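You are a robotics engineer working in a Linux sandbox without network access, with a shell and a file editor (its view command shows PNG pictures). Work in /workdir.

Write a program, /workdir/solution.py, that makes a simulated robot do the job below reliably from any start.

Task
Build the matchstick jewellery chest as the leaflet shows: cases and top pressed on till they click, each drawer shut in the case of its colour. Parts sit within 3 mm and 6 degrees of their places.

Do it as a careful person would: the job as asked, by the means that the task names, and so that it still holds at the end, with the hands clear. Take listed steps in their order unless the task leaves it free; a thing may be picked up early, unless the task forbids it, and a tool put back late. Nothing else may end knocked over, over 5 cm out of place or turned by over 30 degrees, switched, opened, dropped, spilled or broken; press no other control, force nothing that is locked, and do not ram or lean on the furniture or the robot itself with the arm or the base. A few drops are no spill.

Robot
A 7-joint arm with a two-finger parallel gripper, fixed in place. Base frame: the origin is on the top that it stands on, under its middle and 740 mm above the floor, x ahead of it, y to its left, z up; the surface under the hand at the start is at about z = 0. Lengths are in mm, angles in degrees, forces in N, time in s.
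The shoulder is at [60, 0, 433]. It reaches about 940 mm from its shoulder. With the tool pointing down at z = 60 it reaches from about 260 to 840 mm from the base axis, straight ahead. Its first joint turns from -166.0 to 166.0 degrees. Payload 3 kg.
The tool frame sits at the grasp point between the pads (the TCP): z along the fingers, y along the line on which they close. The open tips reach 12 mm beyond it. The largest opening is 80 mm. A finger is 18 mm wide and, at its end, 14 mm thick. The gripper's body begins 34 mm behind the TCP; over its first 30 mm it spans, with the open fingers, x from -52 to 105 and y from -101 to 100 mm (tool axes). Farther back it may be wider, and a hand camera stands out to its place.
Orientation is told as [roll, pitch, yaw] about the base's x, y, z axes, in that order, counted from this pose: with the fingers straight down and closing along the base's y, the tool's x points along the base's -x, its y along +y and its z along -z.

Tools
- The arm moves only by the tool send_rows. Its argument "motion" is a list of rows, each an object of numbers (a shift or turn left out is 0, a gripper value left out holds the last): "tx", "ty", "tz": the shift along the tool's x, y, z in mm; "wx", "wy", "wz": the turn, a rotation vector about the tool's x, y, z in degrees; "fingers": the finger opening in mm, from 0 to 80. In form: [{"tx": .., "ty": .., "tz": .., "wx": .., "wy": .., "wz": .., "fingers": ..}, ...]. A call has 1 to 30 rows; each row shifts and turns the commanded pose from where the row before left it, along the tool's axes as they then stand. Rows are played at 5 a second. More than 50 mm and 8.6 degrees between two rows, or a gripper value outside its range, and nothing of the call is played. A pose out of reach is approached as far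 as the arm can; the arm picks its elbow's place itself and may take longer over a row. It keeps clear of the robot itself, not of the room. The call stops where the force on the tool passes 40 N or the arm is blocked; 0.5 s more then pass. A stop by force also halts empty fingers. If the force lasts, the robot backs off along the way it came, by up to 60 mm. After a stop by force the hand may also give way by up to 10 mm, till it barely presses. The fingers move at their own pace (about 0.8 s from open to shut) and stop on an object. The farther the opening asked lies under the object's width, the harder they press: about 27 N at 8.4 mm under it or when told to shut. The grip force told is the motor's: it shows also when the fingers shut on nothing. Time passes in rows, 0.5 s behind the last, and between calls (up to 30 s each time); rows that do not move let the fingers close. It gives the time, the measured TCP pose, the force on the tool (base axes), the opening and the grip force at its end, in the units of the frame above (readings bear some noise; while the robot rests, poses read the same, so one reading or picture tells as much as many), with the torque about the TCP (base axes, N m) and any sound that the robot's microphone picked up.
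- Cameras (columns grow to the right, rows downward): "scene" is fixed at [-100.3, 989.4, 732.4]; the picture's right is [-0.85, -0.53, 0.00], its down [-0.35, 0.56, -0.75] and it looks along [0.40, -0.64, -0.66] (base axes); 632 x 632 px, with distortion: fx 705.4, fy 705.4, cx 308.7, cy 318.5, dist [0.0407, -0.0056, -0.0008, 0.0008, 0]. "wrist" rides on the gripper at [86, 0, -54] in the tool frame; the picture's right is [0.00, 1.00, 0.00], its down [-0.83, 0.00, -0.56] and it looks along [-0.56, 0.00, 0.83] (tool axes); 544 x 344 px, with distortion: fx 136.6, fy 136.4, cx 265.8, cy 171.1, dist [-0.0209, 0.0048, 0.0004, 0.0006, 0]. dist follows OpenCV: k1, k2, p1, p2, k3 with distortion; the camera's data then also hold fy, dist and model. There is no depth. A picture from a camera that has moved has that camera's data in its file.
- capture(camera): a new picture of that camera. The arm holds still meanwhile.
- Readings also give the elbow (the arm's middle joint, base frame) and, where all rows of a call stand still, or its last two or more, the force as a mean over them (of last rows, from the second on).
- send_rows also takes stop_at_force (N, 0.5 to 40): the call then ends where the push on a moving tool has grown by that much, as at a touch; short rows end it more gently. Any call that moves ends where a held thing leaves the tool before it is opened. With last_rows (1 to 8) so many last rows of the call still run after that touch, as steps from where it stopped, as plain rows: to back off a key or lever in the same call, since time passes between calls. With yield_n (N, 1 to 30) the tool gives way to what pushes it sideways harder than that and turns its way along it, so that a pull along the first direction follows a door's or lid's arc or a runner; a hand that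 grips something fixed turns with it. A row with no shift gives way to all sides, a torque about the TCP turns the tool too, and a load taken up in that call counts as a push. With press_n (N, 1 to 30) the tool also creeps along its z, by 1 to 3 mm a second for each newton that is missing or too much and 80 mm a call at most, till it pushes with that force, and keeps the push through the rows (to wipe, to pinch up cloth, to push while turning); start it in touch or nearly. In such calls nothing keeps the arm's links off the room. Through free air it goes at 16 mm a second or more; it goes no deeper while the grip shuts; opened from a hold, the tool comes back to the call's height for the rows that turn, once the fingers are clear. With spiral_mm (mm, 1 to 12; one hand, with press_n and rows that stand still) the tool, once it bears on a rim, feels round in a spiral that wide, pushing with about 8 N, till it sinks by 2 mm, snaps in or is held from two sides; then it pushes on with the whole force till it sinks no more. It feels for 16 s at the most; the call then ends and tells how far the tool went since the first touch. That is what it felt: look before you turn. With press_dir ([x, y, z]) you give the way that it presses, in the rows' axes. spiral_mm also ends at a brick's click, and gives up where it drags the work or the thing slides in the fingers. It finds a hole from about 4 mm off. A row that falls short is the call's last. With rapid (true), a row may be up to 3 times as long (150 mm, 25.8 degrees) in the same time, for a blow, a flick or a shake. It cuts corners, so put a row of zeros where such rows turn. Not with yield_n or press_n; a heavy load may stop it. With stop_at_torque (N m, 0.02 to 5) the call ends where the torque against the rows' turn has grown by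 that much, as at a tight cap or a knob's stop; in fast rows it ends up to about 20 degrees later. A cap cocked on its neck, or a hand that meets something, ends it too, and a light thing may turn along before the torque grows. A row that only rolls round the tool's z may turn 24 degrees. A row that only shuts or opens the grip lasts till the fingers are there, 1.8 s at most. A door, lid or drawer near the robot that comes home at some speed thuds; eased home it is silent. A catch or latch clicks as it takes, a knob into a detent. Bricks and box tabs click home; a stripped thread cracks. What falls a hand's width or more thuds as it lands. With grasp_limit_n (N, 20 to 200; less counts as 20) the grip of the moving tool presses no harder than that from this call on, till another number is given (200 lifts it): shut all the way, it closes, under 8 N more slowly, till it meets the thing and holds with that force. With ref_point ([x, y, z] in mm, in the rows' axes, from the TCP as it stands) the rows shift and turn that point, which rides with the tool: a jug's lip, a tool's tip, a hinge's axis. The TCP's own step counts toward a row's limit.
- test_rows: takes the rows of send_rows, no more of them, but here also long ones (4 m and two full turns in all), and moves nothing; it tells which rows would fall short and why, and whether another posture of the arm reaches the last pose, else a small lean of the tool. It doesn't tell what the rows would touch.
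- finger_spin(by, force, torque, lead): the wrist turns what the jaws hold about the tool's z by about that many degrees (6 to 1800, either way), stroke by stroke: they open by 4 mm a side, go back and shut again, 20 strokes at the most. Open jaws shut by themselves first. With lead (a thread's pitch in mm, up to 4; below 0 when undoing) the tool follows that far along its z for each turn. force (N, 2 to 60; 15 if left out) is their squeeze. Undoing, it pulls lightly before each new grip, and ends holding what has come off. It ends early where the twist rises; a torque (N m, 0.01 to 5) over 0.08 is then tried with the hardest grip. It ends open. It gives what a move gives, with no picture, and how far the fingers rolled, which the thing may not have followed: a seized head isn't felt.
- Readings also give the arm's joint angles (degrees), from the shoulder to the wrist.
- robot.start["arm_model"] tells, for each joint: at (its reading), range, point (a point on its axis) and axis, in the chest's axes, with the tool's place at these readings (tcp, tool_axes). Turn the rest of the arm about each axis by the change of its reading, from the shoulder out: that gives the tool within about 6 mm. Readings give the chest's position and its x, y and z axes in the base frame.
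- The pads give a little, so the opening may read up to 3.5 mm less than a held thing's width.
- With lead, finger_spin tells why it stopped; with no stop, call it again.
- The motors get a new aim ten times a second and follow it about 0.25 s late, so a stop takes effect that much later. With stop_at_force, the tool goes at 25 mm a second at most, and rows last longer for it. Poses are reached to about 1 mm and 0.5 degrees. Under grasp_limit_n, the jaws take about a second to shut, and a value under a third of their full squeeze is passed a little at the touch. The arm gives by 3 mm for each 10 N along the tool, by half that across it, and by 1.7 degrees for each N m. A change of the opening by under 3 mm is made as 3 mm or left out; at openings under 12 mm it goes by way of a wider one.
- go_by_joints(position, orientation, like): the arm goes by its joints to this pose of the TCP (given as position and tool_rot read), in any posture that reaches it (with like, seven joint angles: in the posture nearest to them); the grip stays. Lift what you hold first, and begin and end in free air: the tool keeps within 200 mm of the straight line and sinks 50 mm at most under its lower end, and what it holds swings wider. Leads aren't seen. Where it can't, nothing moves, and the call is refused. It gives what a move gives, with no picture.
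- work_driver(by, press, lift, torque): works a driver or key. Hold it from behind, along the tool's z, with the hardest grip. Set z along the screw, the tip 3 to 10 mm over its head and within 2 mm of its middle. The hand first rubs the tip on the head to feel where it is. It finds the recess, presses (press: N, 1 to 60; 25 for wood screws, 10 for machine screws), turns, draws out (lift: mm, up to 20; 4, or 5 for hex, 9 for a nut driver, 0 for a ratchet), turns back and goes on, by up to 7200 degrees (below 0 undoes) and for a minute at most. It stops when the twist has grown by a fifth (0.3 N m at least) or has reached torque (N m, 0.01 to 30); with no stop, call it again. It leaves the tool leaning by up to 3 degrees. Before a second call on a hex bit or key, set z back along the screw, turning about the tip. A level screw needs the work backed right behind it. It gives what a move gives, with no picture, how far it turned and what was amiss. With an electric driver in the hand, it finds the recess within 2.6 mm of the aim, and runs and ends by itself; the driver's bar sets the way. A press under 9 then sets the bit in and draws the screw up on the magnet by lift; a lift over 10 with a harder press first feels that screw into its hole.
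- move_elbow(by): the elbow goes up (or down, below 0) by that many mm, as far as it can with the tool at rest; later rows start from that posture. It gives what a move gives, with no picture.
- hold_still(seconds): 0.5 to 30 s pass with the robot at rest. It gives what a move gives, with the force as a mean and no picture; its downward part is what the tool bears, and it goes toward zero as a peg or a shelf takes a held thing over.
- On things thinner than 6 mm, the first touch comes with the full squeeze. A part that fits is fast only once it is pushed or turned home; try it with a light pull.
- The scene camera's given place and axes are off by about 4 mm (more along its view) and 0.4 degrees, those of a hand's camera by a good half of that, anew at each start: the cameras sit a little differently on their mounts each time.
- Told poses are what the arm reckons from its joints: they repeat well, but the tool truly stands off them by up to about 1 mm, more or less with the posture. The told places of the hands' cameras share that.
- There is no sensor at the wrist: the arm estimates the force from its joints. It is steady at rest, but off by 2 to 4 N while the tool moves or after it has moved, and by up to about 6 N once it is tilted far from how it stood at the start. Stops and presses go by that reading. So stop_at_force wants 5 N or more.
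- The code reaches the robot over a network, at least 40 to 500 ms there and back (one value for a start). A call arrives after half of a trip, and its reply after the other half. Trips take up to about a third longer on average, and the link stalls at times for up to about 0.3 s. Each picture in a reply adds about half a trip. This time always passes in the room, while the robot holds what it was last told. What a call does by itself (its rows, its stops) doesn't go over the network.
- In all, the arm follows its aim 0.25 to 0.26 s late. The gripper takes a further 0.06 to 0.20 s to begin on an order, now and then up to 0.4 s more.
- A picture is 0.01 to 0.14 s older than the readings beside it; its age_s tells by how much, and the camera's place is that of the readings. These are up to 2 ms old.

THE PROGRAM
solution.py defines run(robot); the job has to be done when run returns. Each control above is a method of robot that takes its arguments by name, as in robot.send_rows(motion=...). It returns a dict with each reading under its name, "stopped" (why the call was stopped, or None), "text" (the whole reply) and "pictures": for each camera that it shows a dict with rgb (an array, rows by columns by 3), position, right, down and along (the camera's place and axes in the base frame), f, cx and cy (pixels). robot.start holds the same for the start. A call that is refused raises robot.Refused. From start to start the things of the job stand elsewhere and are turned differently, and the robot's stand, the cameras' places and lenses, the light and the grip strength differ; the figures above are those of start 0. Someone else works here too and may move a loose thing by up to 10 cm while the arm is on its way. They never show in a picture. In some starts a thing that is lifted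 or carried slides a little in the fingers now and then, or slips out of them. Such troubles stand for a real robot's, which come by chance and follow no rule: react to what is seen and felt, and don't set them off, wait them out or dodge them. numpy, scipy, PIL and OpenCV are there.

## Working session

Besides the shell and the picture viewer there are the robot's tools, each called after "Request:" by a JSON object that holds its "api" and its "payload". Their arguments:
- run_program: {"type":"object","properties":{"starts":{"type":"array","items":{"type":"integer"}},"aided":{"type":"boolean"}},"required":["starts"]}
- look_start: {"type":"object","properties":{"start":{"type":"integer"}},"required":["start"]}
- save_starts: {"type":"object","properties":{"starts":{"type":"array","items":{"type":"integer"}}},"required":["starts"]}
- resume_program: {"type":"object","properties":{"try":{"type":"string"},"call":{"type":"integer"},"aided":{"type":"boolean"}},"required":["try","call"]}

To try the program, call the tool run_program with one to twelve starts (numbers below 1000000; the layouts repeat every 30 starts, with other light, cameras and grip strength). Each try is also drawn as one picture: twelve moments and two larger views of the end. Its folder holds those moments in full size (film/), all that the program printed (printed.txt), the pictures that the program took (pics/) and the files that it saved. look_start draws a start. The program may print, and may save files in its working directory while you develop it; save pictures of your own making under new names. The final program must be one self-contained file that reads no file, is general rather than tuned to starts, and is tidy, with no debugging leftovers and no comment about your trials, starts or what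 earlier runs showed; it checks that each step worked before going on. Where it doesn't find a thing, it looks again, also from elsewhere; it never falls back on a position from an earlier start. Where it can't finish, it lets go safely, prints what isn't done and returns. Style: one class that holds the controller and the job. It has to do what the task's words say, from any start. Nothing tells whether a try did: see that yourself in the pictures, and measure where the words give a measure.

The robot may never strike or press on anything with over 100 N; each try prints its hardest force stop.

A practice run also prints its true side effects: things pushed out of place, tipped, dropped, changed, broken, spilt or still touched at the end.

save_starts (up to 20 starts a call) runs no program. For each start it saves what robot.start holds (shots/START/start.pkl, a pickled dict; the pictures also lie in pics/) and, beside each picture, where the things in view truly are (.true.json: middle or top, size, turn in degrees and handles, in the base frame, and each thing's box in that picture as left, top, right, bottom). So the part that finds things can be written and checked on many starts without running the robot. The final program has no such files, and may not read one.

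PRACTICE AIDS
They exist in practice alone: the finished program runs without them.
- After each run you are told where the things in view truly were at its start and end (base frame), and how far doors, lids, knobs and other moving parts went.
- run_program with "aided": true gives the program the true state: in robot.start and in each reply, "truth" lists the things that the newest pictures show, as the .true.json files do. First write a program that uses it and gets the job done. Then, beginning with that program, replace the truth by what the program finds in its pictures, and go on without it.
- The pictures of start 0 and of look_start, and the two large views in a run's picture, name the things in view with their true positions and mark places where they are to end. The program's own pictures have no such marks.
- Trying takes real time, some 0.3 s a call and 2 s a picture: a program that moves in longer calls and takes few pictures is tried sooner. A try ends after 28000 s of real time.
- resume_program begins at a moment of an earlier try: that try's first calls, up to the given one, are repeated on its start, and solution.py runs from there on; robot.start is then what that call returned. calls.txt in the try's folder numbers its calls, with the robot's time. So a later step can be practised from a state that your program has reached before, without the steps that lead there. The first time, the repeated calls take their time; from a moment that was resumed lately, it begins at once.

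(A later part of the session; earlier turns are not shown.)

```bash
sed -n 1,420p /workdir/solution.py
```

```text
"""Builds the matchstick jewellery chest: four cases, the top, four drawers, the mirror and two ring cones.

Every part is found by fitting its shape to pictures of the hand's camera. Poses are 4 x 4 matrices in the base frame,
lengths are in mm, angles in degrees and forces in N.
"""
import contextlib
import itertools

import cv2
import numpy as np
from numpy.linalg import inv, norm
from scipy.sparse import csr_matrix
from scipy.sparse.csgraph import dijkstra
from scipy.spatial import cKDTree
from scipy.spatial.transform import Rotation


# ---- poses and boxes

def frame(position=(0, 0, 0), yaw=0, pitch=0, roll=0):
    pose = np.eye(4)
    pose[:3, :3] = Rotation.from_euler('xyz', [roll, pitch, yaw], degrees=True).as_matrix()
    pose[:3, 3] = position
    return pose


DOWN = np.diag([-1.0, 1.0, -1.0, 1.0])


def tool(position, yaw=0, pitch=0, roll=0):
    return frame(position, yaw, pitch, roll) @ DOWN


def shifted(pose, by):
    pose = pose.copy()
    pose[:3, 3] += by
    return pose


def heading(pose):
    return np.degrees(np.arctan2(-pose[0, 1], pose[1, 1]))


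def turn_between(a, b):
    return Rotation.from_matrix(a[:3, :3].T @ b[:3, :3]).as_rotvec(degrees=True)


def blend(a, b, shares):
    poses = np.tile(np.eye(4), (len(shares), 1, 1))
    poses[:, :3, 3] = a[:3, 3] + np.outer(shares, b[:3, 3] - a[:3, 3])
    turns = Rotation.from_rotvec(np.outer(shares, turn_between(a, b)), degrees=True)
    poses[:, :3, :3] = a[:3, :3] @ turns.as_matrix()
    return poses


def rows_through(poses):
    rows = []
    for a, b in zip(poses, poses[1:]):
        values = [*(a[:3, :3].T @ (b[:3, 3] - a[:3, 3])), *turn_between(a, b)]
        rows.append(dict(zip(('tx', 'ty', 'tz', 'wx', 'wy', 'wz'), map(float, values))))
    return rows


def box(x, y, z, pose=np.eye(4)):
    spans = np.array([x, y, z], float)
    return pose @ frame(spans.mean(1)), np.abs(spans[:, 1] - spans[:, 0]) / 2


def gaps(poses_a, halves_a, poses_b, halves_b):
    """Clearances between two broadcast sets of boxes, by their separating axes."""
    turn_a = np.swapaxes(poses_a[..., :3, :3], -1, -2)
    turn = turn_a @ poses_b[..., :3, :3]
    size = np.abs(turn)
    shift = (turn_a @ (poses_b[..., :3, 3] - poses_a[..., :3, 3])[..., None])[..., 0]
    faces_a = np.abs(shift) - halves_a - (size * halves_b[..., None, :]).sum(-1)
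    faces_b = np.abs((turn * shift[..., None]).sum(-2)) - halves_b - (size * halves_a[..., None]).sum(-2)
    i, j = [1, 2, 0], [2, 0, 1]
    edges = (np.abs(shift[..., j, None] * turn[..., i, :] - shift[..., i, None] * turn[..., j, :])
             - halves_a[..., i, None] * size[..., j, :] - halves_a[..., j, None] * size[..., i, :]
             - halves_b[..., None, i] * size[..., j] - halves_b[..., None, j] * size[..., i])
    edges = np.where(size < 0.999, edges / np.sqrt(np.maximum(1 - turn ** 2, 1e-6)), -np.inf)
    return np.maximum(np.maximum(faces_a.max(-1), faces_b.max(-1)), edges.max((-1, -2)))


# ---- shapes made of convex solids, and how to find them in pictures

COLOURS = ('red', 'green', 'blue', 'yellow')
TINTS = {'room': (170, 170, 170), 'hand': (150, 150, 150), 'mat': (55, 58, 62), 'glass': (45, 47, 50),
         'wood': (179, 122, 66), 'sticks': (114, 80, 44), 'pale': (175, 132, 78), 'brown': (95, 55, 31), 'dark': (28, 19, 11),
         'felt': (60, 15, 12), 'red': (120, 25, 16), 'green': (30, 70, 24), 'blue': (24, 36, 95), 'yellow': (160, 122, 25)}
STUFF = {name: k for k, name in enumerate(TINTS)}
PAINT = np.array(list(TINTS.values()), float)
GLEAMING = np.array(list({**TINTS, 'glass': (220, 220, 220)}.values()), float)


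def moved(pose, points):
    return points @ pose[:3, :3].T + pose[:3, 3]


def prism(stuff, bottom, top):
    after = np.roll(bottom, -1, 0)
    axis = np.cross(bottom[1] - bottom[0], bottom[2] - bottom[1])
    normals = np.r_[np.cross(after - bottom, top - bottom), [-axis, axis]]
    normals /= norm(normals, axis=1, keepdims=True)
    offsets = (normals * np.r_[bottom, bottom[:1], top[:1]]).sum(1)
    edges = np.stack([np.r_[bottom, top, bottom], np.r_[after, np.roll(top, -1, 0), top]], 1)
    return np.c_[normals, offsets], edges, STUFF[stuff]


def block(stuff, x, y, z):
    (x0, x1), (y0, y1), z = (np.sort(s) if np.ndim(s) else (-s, s) for s in (x, y, z))
    return prism(stuff, *(np.array([(x0, y0, h), (x1, y0, h), (x1, y1, h), (x0, y1, h)], float) for h in z))


def turned(stuff, radii, z, pose=np.eye(4), sides=16):
    angles = np.arange(sides) * 2 * np.pi / sides
    return prism(stuff, *(moved(pose, np.c_[r * np.cos(angles), r * np.sin(angles), np.full(sides, h)])
                          for r, h in zip(radii, z)))


def shape(*solids):
    planes, edges, stuffs = zip(*solids)
    counts = [len(p) for p in planes]
    edges = np.concatenate(edges)
    middle = (edges.min((0, 1)) + edges.max((0, 1))) / 2
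    return {'planes': np.concatenate(planes), 'firsts': np.cumsum([0] + counts[:-1]), 'edges': edges,
            'solid': np.repeat(np.arange(len(counts)), counts), 'stuff': np.array(stuffs),
            'solids': solids, 'middle': middle, 'radius': norm(edges - middle, axis=2).max()}


def cast(bodies, origin, rays):
    """Depth, stuff, normal and body that each unit ray meets first."""
    depth, normal = np.full(len(rays), np.inf), np.zeros((len(rays), 3))
    stuff, body = np.zeros(len(rays), int), np.full(len(rays), -1)
    for k, (model, pose) in enumerate(bodies):
        middle = moved(pose, model['middle']) - origin
        near = np.flatnonzero(middle @ middle - np.maximum(rays @ middle, 0) ** 2 < model['radius'] ** 2)
        if not len(near):
            continue
        normals = model['planes'][:, :3] @ pose[:3, :3].T
        slope = rays[near] @ normals.T + 1e-12
        reach = (model['planes'][:, 3] - normals @ (origin - pose[:3, 3])) / slope
        entries = np.where(slope < 0, reach, -np.inf)
        enter = np.maximum.reduceat(entries, model['firsts'], 1)
        leave = np.minimum.reduceat(np.where(slope > 0, reach, np.inf), model['firsts'], 1)
        enter[(enter > leave) | (enter < 0)] = np.inf
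        first = enter.min(1) < depth[near] - 1e-6
        near, solid = near[first], enter[first].argmin(1)
        face = np.where(model['solid'] == solid[:, None], entries[first], -np.inf).argmax(1)
        depth[near], normal[near], stuff[near], body[near] = enter[first].min(1), normals[face], model['stuff'][solid], k
    return depth, stuff, normal, body


def develop(shot):
    lens = np.array([[shot['f'], 0, shot['cx']], [0, shot['fy'], shot['cy']], [0, 0, 1]])
    maps = cv2.initUndistortRectifyMap(lens, np.array(shot['dist']), None, lens, shot['rgb'].shape[1::-1], cv2.CV_32FC1)
    place = np.eye(4)
    place[:3, :3] = Rotation.from_matrix(np.array([shot['right'], shot['down'], shot['along']]).T).as_matrix()
    place[:3, 3] = shot['position']
    rgb = cv2.remap(shot['rgb'].astype(np.float32), *maps, cv2.INTER_CUBIC, borderMode=cv2.BORDER_REPLICATE)
    rgb = np.maximum(rgb, 0)
    return {'rgb': rgb, 'likeness': likeness(rgb), 'lens': lens, 'place': place, 'hand': place}


def project(view, points):
    seen = moved(inv(view['place']), points) @ view['lens'].T
    return seen[..., :2] / np.maximum(seen[..., 2:], 1)


def within(view, pixels, margin=0):
    return ((pixels >= margin) & (pixels <= np.array(view['rgb'].shape[1::-1]) - 1 - margin)).all(-1)


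def outline(view, model, pose, others):
    """Points on the visible edges of a body, the directions across them, their runs and the stuffs on both sides."""
    ends, origin = moved(pose, model['edges']), view['place'][:3, 3]
    counts = np.clip(np.rint(norm(np.diff(project(view, ends), axis=1)[:, 0], axis=1) / 1.5), 1, 240).astype(int)
    edge = np.repeat(np.arange(len(ends)), counts)
    share = (np.arange(len(edge)) - (np.cumsum(counts) - counts)[edge] + 0.5) / counts[edge]
    tangents = (ends[:, 1] - ends[:, 0])[edge]
    points = ends[edge, 0] + share[:, None] * tangents
    across, distance = unit(np.cross(tangents, points - origin)), norm(points - origin, axis=1)
    met = cast([(model, pose)] + others, origin, unit(np.r_[points - 0.04 * across, points + 0.04 * across] - origin))
    depth, stuff, normal, body = (a.reshape(2, len(edge), *a.shape[1:]) for a in met)
    keep = (((np.abs(depth - distance) < 0.6) & (body == 0)).any(0) & (depth > distance - 0.6).all(0)
            & ((stuff[0] != stuff[1]) | ((normal[0] * normal[1]).sum(1) < 0.7) | (depth.max(0) > distance + 6))
            & (stuff != STUFF['hand']).all(0) & within(view, project(view, points), 3))
    marks = np.c_[edge, (share * np.ceil(counts / 8)[edge]).astype(int), stuff.T][keep]
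    marks, run = np.unique(marks, axis=0, return_inverse=True)
    return points[keep], across[keep], run.ravel(), marks[:, 2:]


def unit(vectors):
    return vectors / (norm(vectors, axis=-1, keepdims=True) + 1e-9)


def steps_seen(view, model, pose, others, reach):
    """For each run of edge points: the offsets (pixels) and strengths of the colour steps that the picture shows near it."""
    points, across, run, stuffs = outline(view, model, pose, others)
    if not len(run):
        return None
    pixels = project(view, points)
    way = (project(view, points + 0.1 * across) - pixels) / 0.1
    offsets = np.arange(-reach - 1.25, reach + 1.3, 0.5)
    spots = (pixels[:, None] + offsets[:, None] * unit(way)[:, None]).astype(np.float32)
    counts = np.bincount(run)
    mean = csr_matrix((1 / counts[run], (run, np.arange(len(run)))))
    profile = (mean @ cv2.remap(view['rgb'], spots, None, cv2.INTER_CUBIC).reshape(len(run), -1)).reshape(len(counts), -1, 3)
    change = profile[:, 3:] - profile[:, :-3]
    level = norm(profile[:, 3:] + profile[:, :-3], axis=2) / 2
    expected = unit(np.array([paint[stuffs[:, 1]] * shade - paint[stuffs[:, 0]]
                              for paint in (PAINT, GLEAMING) for shade in (0.55, 1, 1.8)]))
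    step = np.maximum(np.einsum('rkc,src->srk', change, expected).max(0), 1e-3)
    before, here, after = step[:, :-2], step[:, 1:-1], step[:, 2:]
    peak = (here > before) & (here >= after)
    offsets = offsets[2:-3] + 0.25 + 0.25 * (after - before) / np.maximum(2 * here - before - after, 1e-6) * peak
    noise = 8 + 0.15 * level[:, 1:-1] + 12 / np.sqrt(counts)[:, None]
    contrast = here * (here / (norm(change, axis=2)[:, 1:-1] + 1e-2)) / noise
    return {'offsets': offsets, 'strengths': peak * contrast ** 2 / (1 + contrast ** 2), 'weights': np.minimum(counts / 8, 1),
            'rates': mean @ (np.c_[across, np.cross(points, across)] * norm(way, axis=1, keepdims=True))}


def levers(about):
    """The twist in the base frame that each shift (mm) and turn (degree) in the given frame makes."""
    turn = about[:3, :3] * np.radians(1)
    return np.block([[about[:3, :3], np.cross(about[:3, 3], turn.T).T], [np.zeros((3, 3)), turn]])


def twist(values):
    pose = frame(values[:3])
    pose[:3, :3] = Rotation.from_rotvec(values[3:], degrees=True).as_matrix()
    return pose


def pull(seen, expected, width):
    """Each run's likeliest offset near the expected one, and its weight."""
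    likely = seen['strengths'] * np.exp(-0.5 * ((seen['offsets'] - expected[:, None]) / width) ** 2)
    best = likely.argmax(1)[:, None]
    return np.take_along_axis(seen['offsets'], best, 1)[:, 0], likely.max(1) * seen['weights']


def refine(views, model, pose, about, spread, prior, reaches=(3, 2), mount=(0,) * 6):
    """Fits pose to the pictures. It may shift and turn in the frame about by spread, counted from prior."""
    scales = np.r_[spread, mount]
    start = inv(about) @ pose @ inv(prior) @ about
    state = np.r_[start[:3, 3], turn_between(np.eye(4), start), np.zeros(6)]
    for reach in reaches:
        here = about @ twist(state[:6])
        pose, found = here @ inv(about) @ prior, []
        for view in views:
            view = {**view, 'place': view['hand'] @ twist(state[6:]) @ inv(view['hand']) @ view['place']}
            seen = steps_seen(view, model, pose, view['others'], reach)
            if seen:
                seen['rates'] = seen['rates'] @ np.c_[levers(here), -levers(view['hand'])]
                found.append(seen)
        if not found:
            return {'pose': pose, 'score': 0, 'support': 0, 'mount': np.eye(4)}
        seen = {key: np.concatenate([s[key] for s in found]) for key in ('offsets', 'strengths', 'weights', 'rates')}
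        rates, change = seen['rates'] * scales, np.zeros(12)
        for width in np.linspace(reach / 2, reach / 3, 5):
            offsets, weights = pull(seen, rates @ change, width)
            normal = 2 * rates.T @ (rates * weights[:, None]) + np.eye(12)
            drift = state / np.maximum(scales, 1e-3) * (scales > 0)
            change = np.linalg.solve(normal, 2 * rates.T @ (weights * offsets) - drift)
        state = state + change * scales
    total = seen['weights'].sum()
    return {'pose': about @ twist(state[:6]) @ inv(about) @ prior, 'mount': twist(state[6:]),
            'score': weights.sum() - 0.15 * total, 'support': weights.sum() / total}


def search(view, model, pose, about, spread, reach, tries=6, draw=np.random.default_rng(0)):
    """The best fit among the likeliest poses within reach (pixels) of pose."""
    seeds = [pose]
    seen = steps_seen(view, model, pose, view['others'], reach)
    if seen:
        rates = seen['rates'] @ levers(about)
        changes = draw.uniform(-1, 1, (6000, 6)) * spread * draw.uniform(0.3, 2, (6000, 1))
        grid = np.arange(-reach - 3, reach + 3.1, 0.5)
        table = np.stack([pull(seen, np.full(len(rates), offset), 1.2)[1] for offset in grid], 1)
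        offsets = changes @ rates.T
        scores = table[np.arange(len(rates)), np.clip(np.rint(2 * (offsets - grid[0])), 0, len(grid) - 1).astype(int)].sum(1)
        for _ in range(tries):
            best = scores.argmax()
            seeds.append(about @ twist(changes[best]) @ inv(about) @ pose)
            scores[np.sqrt(((offsets - offsets[best]) ** 2).mean(1)) < 1.8] = -1
    return max((refine([view], model, seed, about, spread, pose, (4, 3, 2)) for seed in seeds), key=score)


def chroma(rgb):
    logs = np.log(rgb + 8)
    return logs[..., 0] - logs[..., 1] + 1j * (logs[..., 2] - logs[..., 1])


def likeness(rgb):
    """How much each pixel looks like each stuff, in per cent."""
    rgb = cv2.GaussianBlur(rgb, (0, 0), 0.6)
    red, green, blue = np.moveaxis(rgb, 2, 0)
    unclipped = green * np.minimum(1.25, (green / (blue + 1)) ** 0.7)
    rgb[..., 0] += np.clip((red - 225) / 20, 0, 1) * np.maximum(unclipped - red, 0)
    colour = chroma(rgb)
    plain = colour[np.abs(colour) < 0.25]
    colour = colour - np.median(plain.real) - 1j * np.median(plain.imag)
    grey = np.exp(-0.5 * (np.abs(colour) / 0.16) ** 2)
    maps = []
    for name, tint in zip(TINTS, chroma(PAINT)):
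        width = {'green': 0.5, 'blue': 0.6, 'red': 0.33, 'felt': 0.4, 'yellow': 0.17}.get(name, 0.24)
        hue = np.exp(-0.5 * (np.angle(colour * np.conj(tint)) / width) ** 2)
        maps.append(grey if abs(tint) < 0.2 else hue * (1 - grey))
    bright = np.log(rgb.mean(2) + 8)
    dark = np.clip(0.1 + np.percentile(bright, 15) - bright, 0, 0.7) / 0.7
    maps[STUFF['dark']] = np.maximum(dark, 0.15 * (1 - grey))
    maps[STUFF['sticks']] *= 1 - 0.6 * dark
    return np.rint(100 * np.array(maps)).astype(np.uint8)


def sprite(model, way):
    """Points on and around a body as seen from a direction, with their stuffs and weights."""
    if way not in model.setdefault('sprites', {}):
        toward = unit(np.array(way, float))
        side = unit(np.cross(toward, (0.01, 0.02, 1)))
        axes = np.array([side, np.cross(toward, side)])
        flat = (model['edges'][:, 0] - model['middle']) @ axes.T
        grid = np.mgrid[-1:1:60j, -1:1:60j].reshape(2, -1).T * (np.abs(flat).max(0) * 1.25 + 5)
        origin = model['middle'] + 8 * model['radius'] * toward
        rays = unit(model['middle'] + grid @ axes - origin)
        depth, stuff, _, body = cast([(model, np.eye(4))], origin, rays)
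        points = origin + rays * np.where(body < 0, 8 * model['radius'], depth)[:, None]
        gap = cKDTree(grid[body == 0]).query(grid)[0]
        stuff[(body < 0) & ((gap < 2) | (gap > 7))] = -1
        kinds, counts = np.unique(stuff[stuff >= 0], return_counts=True)
        counts = (1.6 * np.sqrt(counts)).astype(int)
        shuffled = np.random.default_rng(0).permutation(len(stuff))
        chosen = np.concatenate([shuffled[stuff[shuffled] == kind][:count] for kind, count in zip(kinds, counts)])
        weights = counts * np.where(kinds >= STUFF['red'], 2.5 if way[2] > -2 else 0.5, 1)
        model['sprites'][way] = points[chosen], stuff[chosen], counts, weights / weights.sum()
    return model['sprites'][way]


def resemblance(view, model, poses):
    to_camera = view['place'][:3, 3] - poses[:, :3, 3] - poses[:, :3, :3] @ model['middle']
    ways = np.rint(4 * unit(np.einsum('ni,nij->nj', to_camera, poses[:, :3, :3]))).astype(int)
    codes = ways @ (100, 10, 1)
    camera = view['lens'] @ inv(view['place'])[:3]
    scores = np.zeros(len(poses))
    height, width = view['rgb'].shape[:2]
    for code in np.unique(codes):
        group = np.flatnonzero(codes == code)
        points, stuff, counts, weights = sprite(model, tuple(ways[group[0]]))
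        x, y, z = np.moveaxis(np.float32(camera @ poses[group]) @ np.float32(np.c_[points, np.ones(len(points))].T), 1, 0)
        z = np.maximum(z, 1)
        x, y = np.clip(x / z + 0.5, 0, width - 1).astype(int), np.clip(y / z + 0.5, 0, height - 1).astype(int)
        means = np.add.reduceat(view['likeness'][stuff, y, x], np.cumsum(counts) - counts, 1, int) / (100 * counts)
        scores[group] = np.exp(np.log(0.1 + 0.9 * means) @ weights)
    return scores


def colours_at(view, points):
    return cv2.remap(view['rgb'], project(view, points)[None].astype(np.float32), None, cv2.INTER_LINEAR)[0]


def vividness(view, model, pose):
    """How strongly the picture shows the colour of a small, plain body where it would lie."""
    points = moved(pose, model['middle'] + 0.7 * (model['edges'][:, 0] - model['middle']))
    return (chroma(colours_at(view, points)) * np.conj(chroma(PAINT[model['stuff'][0]]))).real.mean()


def hunt(view, model, seeds, jitter, count, sway=0, settle=np.asarray, draw=np.random.default_rng(0)):
    """The poses, slid, turned and swayed a little from the seeds, at which the picture looks most like the body."""
    if not len(seeds):
        return []
    scores = resemblance(view, model, seeds)
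    best = []
    while len(best) < 3 * count and scores.max() > 0:
        best.append(seeds[scores.argmax()])
        scores[(norm(seeds[:, :3, 3] - best[-1][:3, 3], axis=1) < 4 * jitter)
               & ((seeds[:, :3, :3] * best[-1][:3, :3]).sum((1, 2)) > 2.6)] = 0
    best = np.array(best)
    for share in np.repeat((1, 0.6, 0.3), 3 if sway else 1):
        changes = draw.normal(0, share, (60, 5)) * (jitter, jitter, sway, sway, 6)
        changes[0] = 0
        trials = np.repeat(best[:, None], 60, 1)
        trials[..., :3, :3] = Rotation.from_rotvec(changes[:, 2:], degrees=True).as_matrix() @ trials[..., :3, :3]
        trials[..., :2, 3] += changes[:, :2]
        trials = settle(trials.reshape(-1, 4, 4))
        scores = resemblance(view, model, trials).reshape(len(best), 60)
        best = trials.reshape(-1, 60, 4, 4)[np.arange(len(best)), scores.argmax(1)]
    scores = scores.max(1)
    return [best[k] for k in np.argsort(-scores)[:count] if scores[k] > 0.45]


def score(fit):
    return fit['score']


def spread_over(places, rests, turn):
    """Every resting pose at every place and every heading."""
    turned_rests = np.array([frame(yaw=yaw) @ rest for rest in rests for yaw in range(0, 360, turn)])
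    poses = np.repeat(turned_rests[None], len(places), 0)
    poses[..., :3, 3] += places[:, None]
    return poses.reshape(-1, 4, 4)


def joined(*bodies):
    solids = []
    for model, pose in bodies:
        for planes, edges, stuff in model['solids']:
            normals = planes[:, :3] @ pose[:3, :3].T
            solids.append((np.c_[normals, planes[:, 3] + normals @ pose[:3, 3]], moved(pose, edges), stuff))
    return shape(*solids)


def silhouette(view, bodies):
    mask = np.zeros(view['rgb'].shape[:2], np.uint8)
    for model, pose in bodies:
        for _, edges, _ in model['solids']:
            corners = np.clip(project(view, moved(pose, edges[:, 0])), -5000, 5000)
            cv2.fillConvexPoly(mask, cv2.convexHull(np.rint(corners).astype(np.int32)), 1)
    return mask
```

```bash
sed -n 420,800p /workdir/solution.py
```

```text
def matt_face(view, model, pose):
    """The pixels that show a body in the fingers, without its glass."""
    mask = silhouette(view, [(model, pose)])
    rays = unit(np.c_[columns, rows, np.ones(len(rows))] @ (view['place'][:3, :3] @ inv(view['lens'])).T)
    _, stuff, _, body = cast([(model, pose), view['fingers']], view['place'][:3, 3], rays)
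    mask[rows, columns] = (body == 0) & (stuff != STUFF['glass'])
    return cv2.erode(mask, np.ones((3, 3))) > 0


def pattern(view, mask):
    """The fine detail that the picture shows within a mask, as a unit vector."""
    weight, logs = mask[..., None].astype(np.float32).repeat(3, 2), np.log(view['rgb'] + 20)
    fine, coarse = (cv2.GaussianBlur(logs * weight, (0, 0), blur)[mask] / cv2.GaussianBlur(weight, (0, 0), blur)[mask]
                    for blur in (1, 2.5))
    return unit(np.tanh(8 * (fine - coarse)).ravel())


def among(view, others, hiding=()):
    """The view, with the pixels that the bodies in hiding account for made neutral."""
    mask = silhouette(view, hiding)
    return {**view, 'others': others, 'mask': mask, 'unmasked': view['likeness'],
            'likeness': np.where(mask, np.uint8(30), view['likeness'])}


def overlapping(view):
    """The view for a body that may lie in front of the known ones."""
    surroundings = np.where(view['mask'], np.uint8(60), view['unmasked'][:1])
    return {**view, 'likeness': np.r_[surroundings, view['unmasked'][1:]]}


def dropper(bodies, model, middle):
    """A function that lowers poses of the model near middle till they touch the bodies or level 0."""
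    cells = np.mgrid[-300:301:3, -300:301:3, 0:1].reshape(3, -1).T + np.r_[middle[:2], 0]
    origin = np.r_[middle[:2], 1e5]
    rays = unit(cells - origin)
    ground = np.maximum(origin[2] + cast(bodies, origin, rays)[0] * rays[:, 2], 0).reshape(201, 201)
    starts, ends = model['edges'][:, 0], model['edges'][:, 1]
    hull = np.concatenate([starts + share * (ends - starts) for share in (0, 0.25, 0.5, 0.75)])
    hull = hull[np.unique(np.rint((hull - model['middle']) / 9), axis=0, return_index=True)[1]]

    def drop(poses):
        for batch in np.array_split(poses, 1 + len(poses) // 5000):
            x, y, z = np.moveaxis(batch[:, :3] @ np.c_[hull, np.ones(len(hull))].T, 1, 0)
            i, j = (np.clip((values - centre) / 3 + 100.5, 0, 200).astype(int) for values, centre in zip((x, y), middle))
            batch[:, 2, 3] += (ground[i, j] - z).max(1)
        return poses

    return drop


def colourful(view, places, size):
    """Those places at which the picture shows something with colour that is not accounted for."""
    pixels = project(view, places)
    inside = within(view, pixels, 4)
    x, y = pixels[inside].astype(int).T
    colour = np.where(view['mask'], 0, 1 - view['likeness'][STUFF['room']] / 100)
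    return places[inside][cv2.blur(colour, (size, size))[y, x] > 0.2]


# ---- the things: x points to the back of the chest, z up from a part's underside

def case_shape(colour):
    return shape(block('sticks', 28.8, 29, (0, 26.7)), block('dark', (-28.82, -20), 23.7, (7.7, 26.7)),
                 block(colour, 28.8, 29, (26.7, 29.9)), block('wood', 23.5, 23.5, (29.9, 32.8)),
                 block('wood', 24.5, 24.5, (-0.02, 0)))


def drawer_shape(colour):
    return shape(block('pale', (-21.7, 23.6), 21.1, (0, 2)), block('felt', (-21.7, 23.6), 21.1, (2, 4)),
                 *(block('pale', (-24, 26.8), (21.1 * side, 23.3 * side), (0, 18.7)) for side in (-1, 1)),
                 block('pale', (23.6, 26.8), 21.1, (0, 18.7)), block('pale', (-24, -21.7), 21.1, (0, 18.7)),
                 block('sticks', (-26.6, -24), 23.3, (0, 15.5)), block(colour, (-26.6, -24), 23.3, (15.5, 18.5)),
                 turned(colour, (5.7, 5.7), (31.1, 39.3), frame((0, 0, 9.9), pitch=-90), 12))


def hand_shape(opening):
    def section(side, inner, outer, z):
        low, high = sorted((side * (opening / 2 + inner), side * (opening / 2 + outer)))
        return np.array([(-9.5, low, z), (9.5, low, z), (9.5, high, z), (-9.5, high, z)], float)

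    links = (((0, 15, -4), (0, 15, 12.5)), ((14, 27, -18), (6, 15, -4)), ((10, 27, -34), (10, 27, -18)))
    return shape(block('hand', (-60, 19), 104, (-100, -33)),
                 *(prism('hand', section(side, *near), section(side, *far)) for side in (-1, 1) for near, far in links))


MODELS = {
    'board': shape(block('mat', (-119.4, 179.1), 339.1, (-0.02, 0)), block('sticks', (-119.4, 179.1), 339.1, (-19, -0.02))),
    'cleats': shape(*(block('wood', (45.5 * side, 56.9 * side), 30.7, (0, 8.9)) for side in (-1, 1)),
                    *(block('wood', 26.9, (52.2 * side, 64.1 * side), (0, 8.9)) for side in (-1, 1))),
    'holder': shape(block('wood', 9.5, 33.2, (0, 9))),
    'foot': shape(block('sticks', 44.8, 52.05, (0, 10)), block('red', 44.8, 52.05, (10, 13.4)),
                  block('brown', 42.3, 49.6, (10, 13.42)), block('wood', 23.6, 23.6, (10, 16.45))),
    'top': shape(block('sticks', 28.8, 41.9, (0, 10.1)), block('red', 28.8, 41.9, (10.1, 14.6)),
                 block('brown', 26.1, 39.4, (-0.04, 14.62)), block('dark', (16.6, 23), 28.6, (10, 14.64)),
                 block('pale', 28.78, 41.88, (-0.02, 0)),
                 *(turned('wood', (2.6, 2.6), (10, 24.3), frame((-11.15, y, 0)), 8) for y in (-27.1, 27.1))),
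    'mirror': shape(block('wood', (0, 3), 27.8, (0, 61.3)), block('wood', (-3, 0), 27.8, (0, 62.2)),
                    block('red', (-3, -0.5), 27.8, (62.2, 65)), block('glass', (-3.02, 0), 21.85, (20.4, 51.9))),
    **{side + ' cone': shape(turned('wood', (8.7, 8.7), (0, 10.1)), turned('wood', (8.7, 2.5), (10.1, 33.6)))
       for side in ('left', 'right')},
    **{colour + ' case': case_shape(colour) for colour in COLOURS},
    **{colour + ' drawer': drawer_shape(colour) for colour in COLOURS}}
MODELS['stand'] = shape(*MODELS['mirror']['solids'], *MODELS['holder']['solids'])
MODELS['nest'] = shape(*MODELS['cleats']['solids'], *MODELS['foot']['solids'])
MODELS['bench'] = shape(*MODELS['nest']['solids'], *MODELS['board']['solids'])

HERE = np.eye(4)
BOARD = (-120, 180), (-340, 340)
BOARD_TOP = 27
LEAFLET = frame((209, 0, -BOARD_TOP), pitch=26)
SEATS = {'foot': frame()}
SEATS.update({c + ' case': frame((0, 0, 14.2 + 30 * k)) for k, c in enumerate(COLOURS)})
SEATS['top'] = frame((0, 0, 134.2))
SEATS.update({c + ' drawer': frame((-2.5, 0, 21.4 + 30 * k)) for k, c in enumerate(COLOURS)})
SEATS.update({'mirror': frame((19.3, 0, 141.8)), 'left cone': frame((-11.4, 27, 149)),
              'right cone': frame((-11.4, -27, 149))})
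BOUNDS = {'foot': ((-45, 45), (-52, 52), (0, 18)), 'case': ((-29, 29), (-29, 29), (0, 34)),
          'top': ((-29, 29), (-42, 42), (0, 25)), 'drawer': ((-40, 26), (-23, 23), (0, 19)),
          'mirror': ((-3, 3), (-28, 28), (0, 66)), 'cone': ((-8.5, 8.5), (-8.5, 8.5), (0, 35))}
WIDTHS = {'case': (58, 58), 'top': (58, 84), 'drawer': (53, 46), 'mirror': (6, 56), 'cone': (17, 17)}
CLICKING = ('case', 'top')
DEPTHS = {'case': 4, 'top': 4, 'mirror': 7, 'cone': 10}
STAND_OFFS = {'case': 32, 'top': 28, 'mirror': 48, 'cone': 32}
SAG = 12
SECONDS_PER_PART = 1800
ON_END = ((90, 0), (-90, 0), (0, 90), (0, -90))
STEADY_ENDS = {'case': ON_END, 'top': ON_END[2:], 'drawer': ON_END[1:], 'mirror': ON_END[:2], 'cone': ((104, 0),)}
TUMBLES = {'case': (*ON_END, (180, 0)), 'top': (*ON_END, (166, 0)), 'drawer': (*ON_END[1:], (180, 0)),
           'mirror': ON_END, 'cone': ((104, 0),)}
# For each kind: the best pitch of the tool, and the costs of its yaws and of the points that it may hold.
GRIPS = {'case': (0, {0: 0, 180: 1}, {(0, 0, 21): 0, (-10, 0, 21): 1, (10, 0, 21): 1, (0, 0, 29): 2}),
         'top': (0, {90: 0, -90: 0}, {(0, 0, 7): 0, (0, -14, 7): 1, (0, 14, 7): 1, (0, -28, 7): 2, (0, 28, 7): 2}),
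         'drawer': (0, {0: 0, 180: 0}, {(-2, 0, 10): 0, (-13, 0, 10): 0.5, (9, 0, 10): 0.5, (19, 0, 10): 1.5}),
         'mirror': (15, {0: 0, 180: 2, 90: 5, -90: 5}, {(0, 0, 42): 0, (0, 0, 55): 1}),
         'cone': (40, {180: 0, 0: 0}, {(-1.5, 0, 6): 0})}
INTERIM_GRIPS = {'case': (0, {90: 3, -90: 3}, {(0, y, z): z / 20 for y in (-20, 20) for z in (15, 25)}),
                 'drawer': (0, {90: 3, -90: 3}, {(0, -17, 10): 0, (0, 17, 10): 0}),
                 'mirror': (90, {0: 0, 180: 0}, {(0, 0, 28): 1, (0, 0, 14): 2})}
# For each kind: the x of its front, the y of the rim, the z range of the opening, and the turn that looks alike.
FRONTS = {'case': (-29, 26.5, (10, 25), 90), 'mirror': (-3, 25, (24, 49), 180)}
DRAWER_GRIP = tool((-25, 0, 16.5), 180, 60)
HAND = [box((-21, 21), (-101, 101), (-100, -34)), box((-54, -20), (-17, 17), (-84, -46)),
        box((-13.5, 13.5), (-22, 22), (-13, 13), frame((92, 0, -64.5), pitch=-34)),
        box((20, 95), (-12, 12), (-125, -72)), box((-50, 50), (-92, 50), (-160, -100)),
        box((-58, 58), (-58, 58), (-295, -150))]
# Cubes round the forearm: how far from the wrist they lie, and their half sizes.
FOREARM = {0: 68, 100: 55, 200: 55}
CAMERA = np.array([86, 0, -54])
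CONE_WAIST = np.array([0, 0, 7.5])
OVER_BOARD = np.array([(u, v, 0) for u, v in ((130, -260), (-60, -230), (70, 0), (-40, 260), (120, 200), (-70, 0))])
ROUND_BOARD = np.array([(u, v, 0) for u, v in ((-210, 0), (-210, 220), (-210, -220), (30, 430), (30, -430))])


def kind(name):
    return name.split()[-1]


def corners(name, pose):
    return moved(pose, MODELS[name]['edges'][:, 0])


def resting(name, pitch=0, roll=0):
    """The part lying on level 0 with the given tilts, its middle over the origin."""
    pose = frame(pitch=pitch, roll=roll)
    return shifted(pose, -np.r_[moved(pose, MODELS[name]['middle'])[:2], corners(name, pose)[:, 2].min()])


def rests(name):
    """The ways in which the part may lie, upright first."""
    return [resting(name, *tilts) for tilts in ((0, 0), *TUMBLES[kind(name)])]


def twins(name, pose, yaws=range(0, 360, 30)):
    return [pose @ frame(yaw=yaw) for yaw in yaws] if kind(name) == 'cone' else [pose]


def room_for(name, pose, boxes):
    return gaps(*box(*BOUNDS[kind(name)], pose), *map(np.array, zip(*boxes))).min()


def tilt(pose):
    return np.degrees(np.arccos(np.clip(pose[2, 2], -1, 1)))


def apart(a, b):
    return norm(a[:3, 3] - b[:3, 3]) + norm(turn_between(a, b))


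def beside(pose, others):
    return any(norm((pose - other)[:3, 3]) < 45 for other in others)


def front_shade(view, name, pose):
    """How bright and brown a part's front is beside its rim: little at an opening or glass, 0.55 if it is not seen."""
    origin, (x, rim, (low, high), _) = view['place'][:3, 3], FRONTS[kind(name)]
    points = moved(pose, np.array(list(itertools.product([x], (-rim, rim, *range(-19, 20, 2)), np.linspace(low, high, 8)))))
    rays, distance, pixels = unit(points - origin), norm(points - origin, axis=1), project(view, points)
    hidden = cast(view['others'], origin, rays)[0] < distance
    if ((rays @ pose[:3, 0] < distance / 620) | hidden | ~within(view, pixels)).any():
        return 0.55
    shades = np.maximum(colours_at(view, points) @ [(1, 0.3), (0, 0.3), (-1, 0.3)], 0) + 4
    deepest = shades[16:][np.argsort(distance[16:])[:60]]
    return np.clip(min(deepest.mean(0) / shades[:16].mean(0)), 0.2, 0.8)


def facing(views, name, pose):
    """A case or the mirror, turned if the pictures show that its front is on another side."""
    if kind(name) not in FRONTS:
        return pose
    turns = [pose @ frame(yaw=yaw) for yaw in range(0, 360, FRONTS[kind(name)][3])]
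    return min(turns, key=lambda turn: sum(front_shade(view, name, turn) for view in views) + 0.12 * (turn is not turns[0]))


def spot_board(view, places, support, rough=None):
    """The board's pose, found by the foot in its cleats at one of the places, or None."""
    nest = MODELS['nest']
    seeds = spread_over(colourful(view, places, 15), [HERE], 15)
    nests = [search(view, nest, pose, pose, (4, 4, 0, 0, 0, 5), 7, 2)['pose'] for pose in hunt(view, nest, seeds, 5, 6)]
    poses = [pose @ frame(yaw=yaw) for pose in nests for yaw in (0, 90, 180, 270)]
    fits = [search(view, MODELS['bench'], pose, pose, (6, 6, 6, 0.5, 0.5, 2), 10, 2)
            for pose in poses if rough is None or norm(turn_between(pose, rough)) < 20]
    poses = [fit['pose'] for fit in sorted(fits, key=score) if fit['support'] > support]
    return frame((*poses[-1][:2, 3], BOARD_TOP), heading(poses[-1])) if poses else None


def width(name, grip):
    """How wide the part is between the fingers."""
    return WIDTHS[kind(name)][np.abs(grip[:2, 1]).argmax()]


def span(name, grip):
    """The opening with which the fingers pass the part."""
    return width(name, grip) + 8 + 22 * abs(grip[2, 1])


def fingertips(pose, opening):
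    """The height of the lowest point of the fingers."""
    return moved(pose, np.array(list(itertools.product((-9, 9), (-opening / 2 - 14, opening / 2 + 14), (12,)))))[:, 2].min()


class ChestBuilder:
    def __init__(self, robot):
        self.robot = robot
        self.random = np.random.default_rng(0)
        self.loose, self.lost = {}, {}
        self.built = ['foot']
        self.foot = self.board = self.holder = None
        self.held = self.in_hand = self.as_taken = self.taken_from = self.first_look = None
        self.clicked = self.holder_emptied = False
        self.failed_grips, self.unreached = [], []
        self.shoulder = np.add(robot.start['chest position'], robot.start['arm_model']['point'][1])
        self.note(robot.start)
        self.aim, self.begun = self.pose, self.time
        self.mount = inv(self.pose) @ develop(robot.start['pictures']['wrist'])['place']

    # ---- the arm

    def note(self, reply):
        roll, pitch, yaw = reply['tool_rot']
        self.pose = tool(reply['position'], yaw, pitch, roll)
        self.force = np.array(reply['ft_force'])
        self.opening = reply['opening']
        self.joints = np.array(reply['joint angles'])
        self.time = reply['time_s']
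        return reply

    def slipped(self):
        return self.held and self.opening < width(self.held, inv(self.in_hand)) - 4

    def play(self, rows, **options):
        for first in range(0, len(rows), 30):
            reply = self.note(self.robot.send_rows(motion=rows[first:first + 30], **options))
            self.clicked |= 'snap' in reply['text']
            cut_short = reply['stopped'] or 'out of reach' in reply['text']
            if cut_short:
                self.aim = self.pose
            if self.slipped():
                raise RuntimeError(f'the {self.held} slipped out of the fingers')
            if cut_short:
                raise RuntimeError('the arm was stopped on its way')
        return reply

    def follow(self, legs, **options):
        """Moves through free air along legs of poses, the first of which is where the arm is aimed now."""
        rows = [row for poses in legs for row in rows_through(poses) + [{}]]
        self.aim = legs[-1][-1]
        reply = self.play(rows + [{}], **options)
        self.aim = blend(self.aim, self.pose, [0.3 if apart(self.aim, self.pose) < 3 else 1])[0]
        return reply

    def move(self, goal, step=15, **options):
        count = max(1, norm(goal[:3, 3] - self.aim[:3, 3]) / step, norm(turn_between(self.aim, goal)) / 8)
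        return self.follow([blend(self.aim, goal, np.linspace(0, 1, int(np.ceil(count)) + 1))], **options)

    def settle(self, goal, within=0.45):
        for _ in range(3):
            self.move(goal, 6)
            if np.abs(goal - self.pose)[:3, 3].max() < within and norm(turn_between(self.pose, goal)) < 0.5:
                break

    def nudge(self, by):
        """Shifts the aim a little, also against something in the way."""
        start, self.aim = self.aim, shifted(self.aim, by)
        return self.play(rows_through([start, self.aim]))

    def fingers(self, opening):
        return self.play([{'fingers': float(opening)}])

    def wrists(self, poses):
        axis = poses[:, :3, 2]
        flange = poses[:, :3, 3] - 207 * axis
        side = self.shoulder + (0, 0, 290) + (flange - self.shoulder) * (0.3, 0.3, 0) - flange
        return flange + 88 * unit(side - axis * (side * axis).sum(1, keepdims=True))

    def stretch(self, poses):
        return norm(self.wrists(poses) - self.shoulder, axis=1)

    def forearms(self, poses):
        """The forearm's bearing as a unit vector, and its angle from the plumb line in radians."""
        reach = self.wrists(poses) - self.shoulder
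        length = norm(reach, axis=1)
        inner = np.arccos(np.minimum(1, (length ** 2 + 47600) / (786 * length)))
        return unit(reach[:, :2]), np.arccos(-reach[:, 2] / length) - inner

    def bend(self, poses):
        """How much more the tool points toward the base than the forearm does, and how far it points aside."""
        bearing, slope = self.forearms(poses)
        way = (poses[:, :2, 2] @ (1, 1j)) * np.conj(bearing @ (1, 1j))
        return np.degrees(slope - np.arcsin(way.real)) - 12, np.degrees(np.abs(np.arcsin(way.imag)))

    def postures(self, poses):
        """The joint angles with which the arm, moving them least, would pass through the poses."""
        arm, passed = self.robot.start['arm_model'], [self.joints]
        for pose in poses:
            link, axes, points = frame(self.robot.start['chest position']), [], []
            for axis, point, angle in zip(np.array(arm['axis']), np.array(arm['point']), passed[-1] - arm['at']):
                turn = cv2.Rodrigues(np.radians(angle) * axis)[0]
                link[:3] = link[:3] @ np.r_[np.c_[turn, point - turn @ point], [(0, 0, 0, 1)]]
                axes.append(link[:3, :3] @ axis)
                points.append(moved(link, point))
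            link[:3] = link[:3] @ np.r_[np.r_[arm['tool_axes'], [arm['tcp']]].T, [(0, 0, 0, 1)]]
            rates = np.c_[np.radians(np.cross(axes, link[:3, 3] - points)), axes].T
            wanted = np.r_[(pose - link)[:3, 3], link[:3, :3] @ turn_between(link, pose)]
            passed.append(passed[-1] + np.linalg.pinv(rates) @ wanted)
        return np.array(passed)

    def angles(self, pose):
        """Yaw, pitch and roll, and how far the yaw lies from the middle of the wrist's range."""
        turn = pose @ DOWN
        sines, cosines = (turn[1, 0], -turn[2, 0], turn[2, 1]), (turn[0, 0], norm(turn[2, 1:3]), turn[2, 2])
        yaw, pitch, roll = np.degrees(np.arctan2(sines, cosines))
        x, y, _ = pose[:3, 3] - 207 * pose[:3, 2] - self.shoulder
        middle = np.degrees(np.arctan2(y, x)) + 45
        wound = (yaw - middle + 180) % 360 - 180
        return middle + wound, pitch, roll, abs(wound)

    # ---- keeping clear

    def places(self):
        return {**self.loose, **{name: self.foot @ SEATS[name] for name in self.built}}

    def boxes(self, skip=None):
        bounds = {**BOUNDS, 'top': (*BOUNDS['top'][:2], (0, 15))} if 'top' in self.built else BOUNDS
        return [box(*bounds[kind(name)], pose) for name, pose in self.places().items() if name != skip]

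    def things(self, skip=None):
        """Boxes round the parts, the cleats, the leaflet and the mirror's holder."""
        fixed = [box((-57, 57), (-64, 64), (0, 10), self.board), box((0, 60), (-400, 400), (0, 320), self.board @ LEAFLET)]
        if self.holder is not None and (self.holder_emptied or skip != 'mirror'):
            fixed.append(box((-10, 10), (-34, 34), (0, 8.5), self.holder))
        return fixed + self.boxes(skip)

    def obstacles(self, skip=None):
        """Boxes round the board, the table, the robot's base and the things. A missing part may lie on the chest."""
        boxes = [box(*BOARD, (-60, 0), self.board), box((-2000, 2000), (-2000, 2000), (-90, -BOARD_TOP), self.board),
                 box((-200, 152), (-133, 218), (0, 103))] + self.things(skip)
        if self.lost and skip is None and len(self.built) > 1:
            boxes.append(box((-30, 30), (-42, 42), (0, max(SEATS[name][2, 3] for name in self.built) + 66), self.foot))
        return boxes
```

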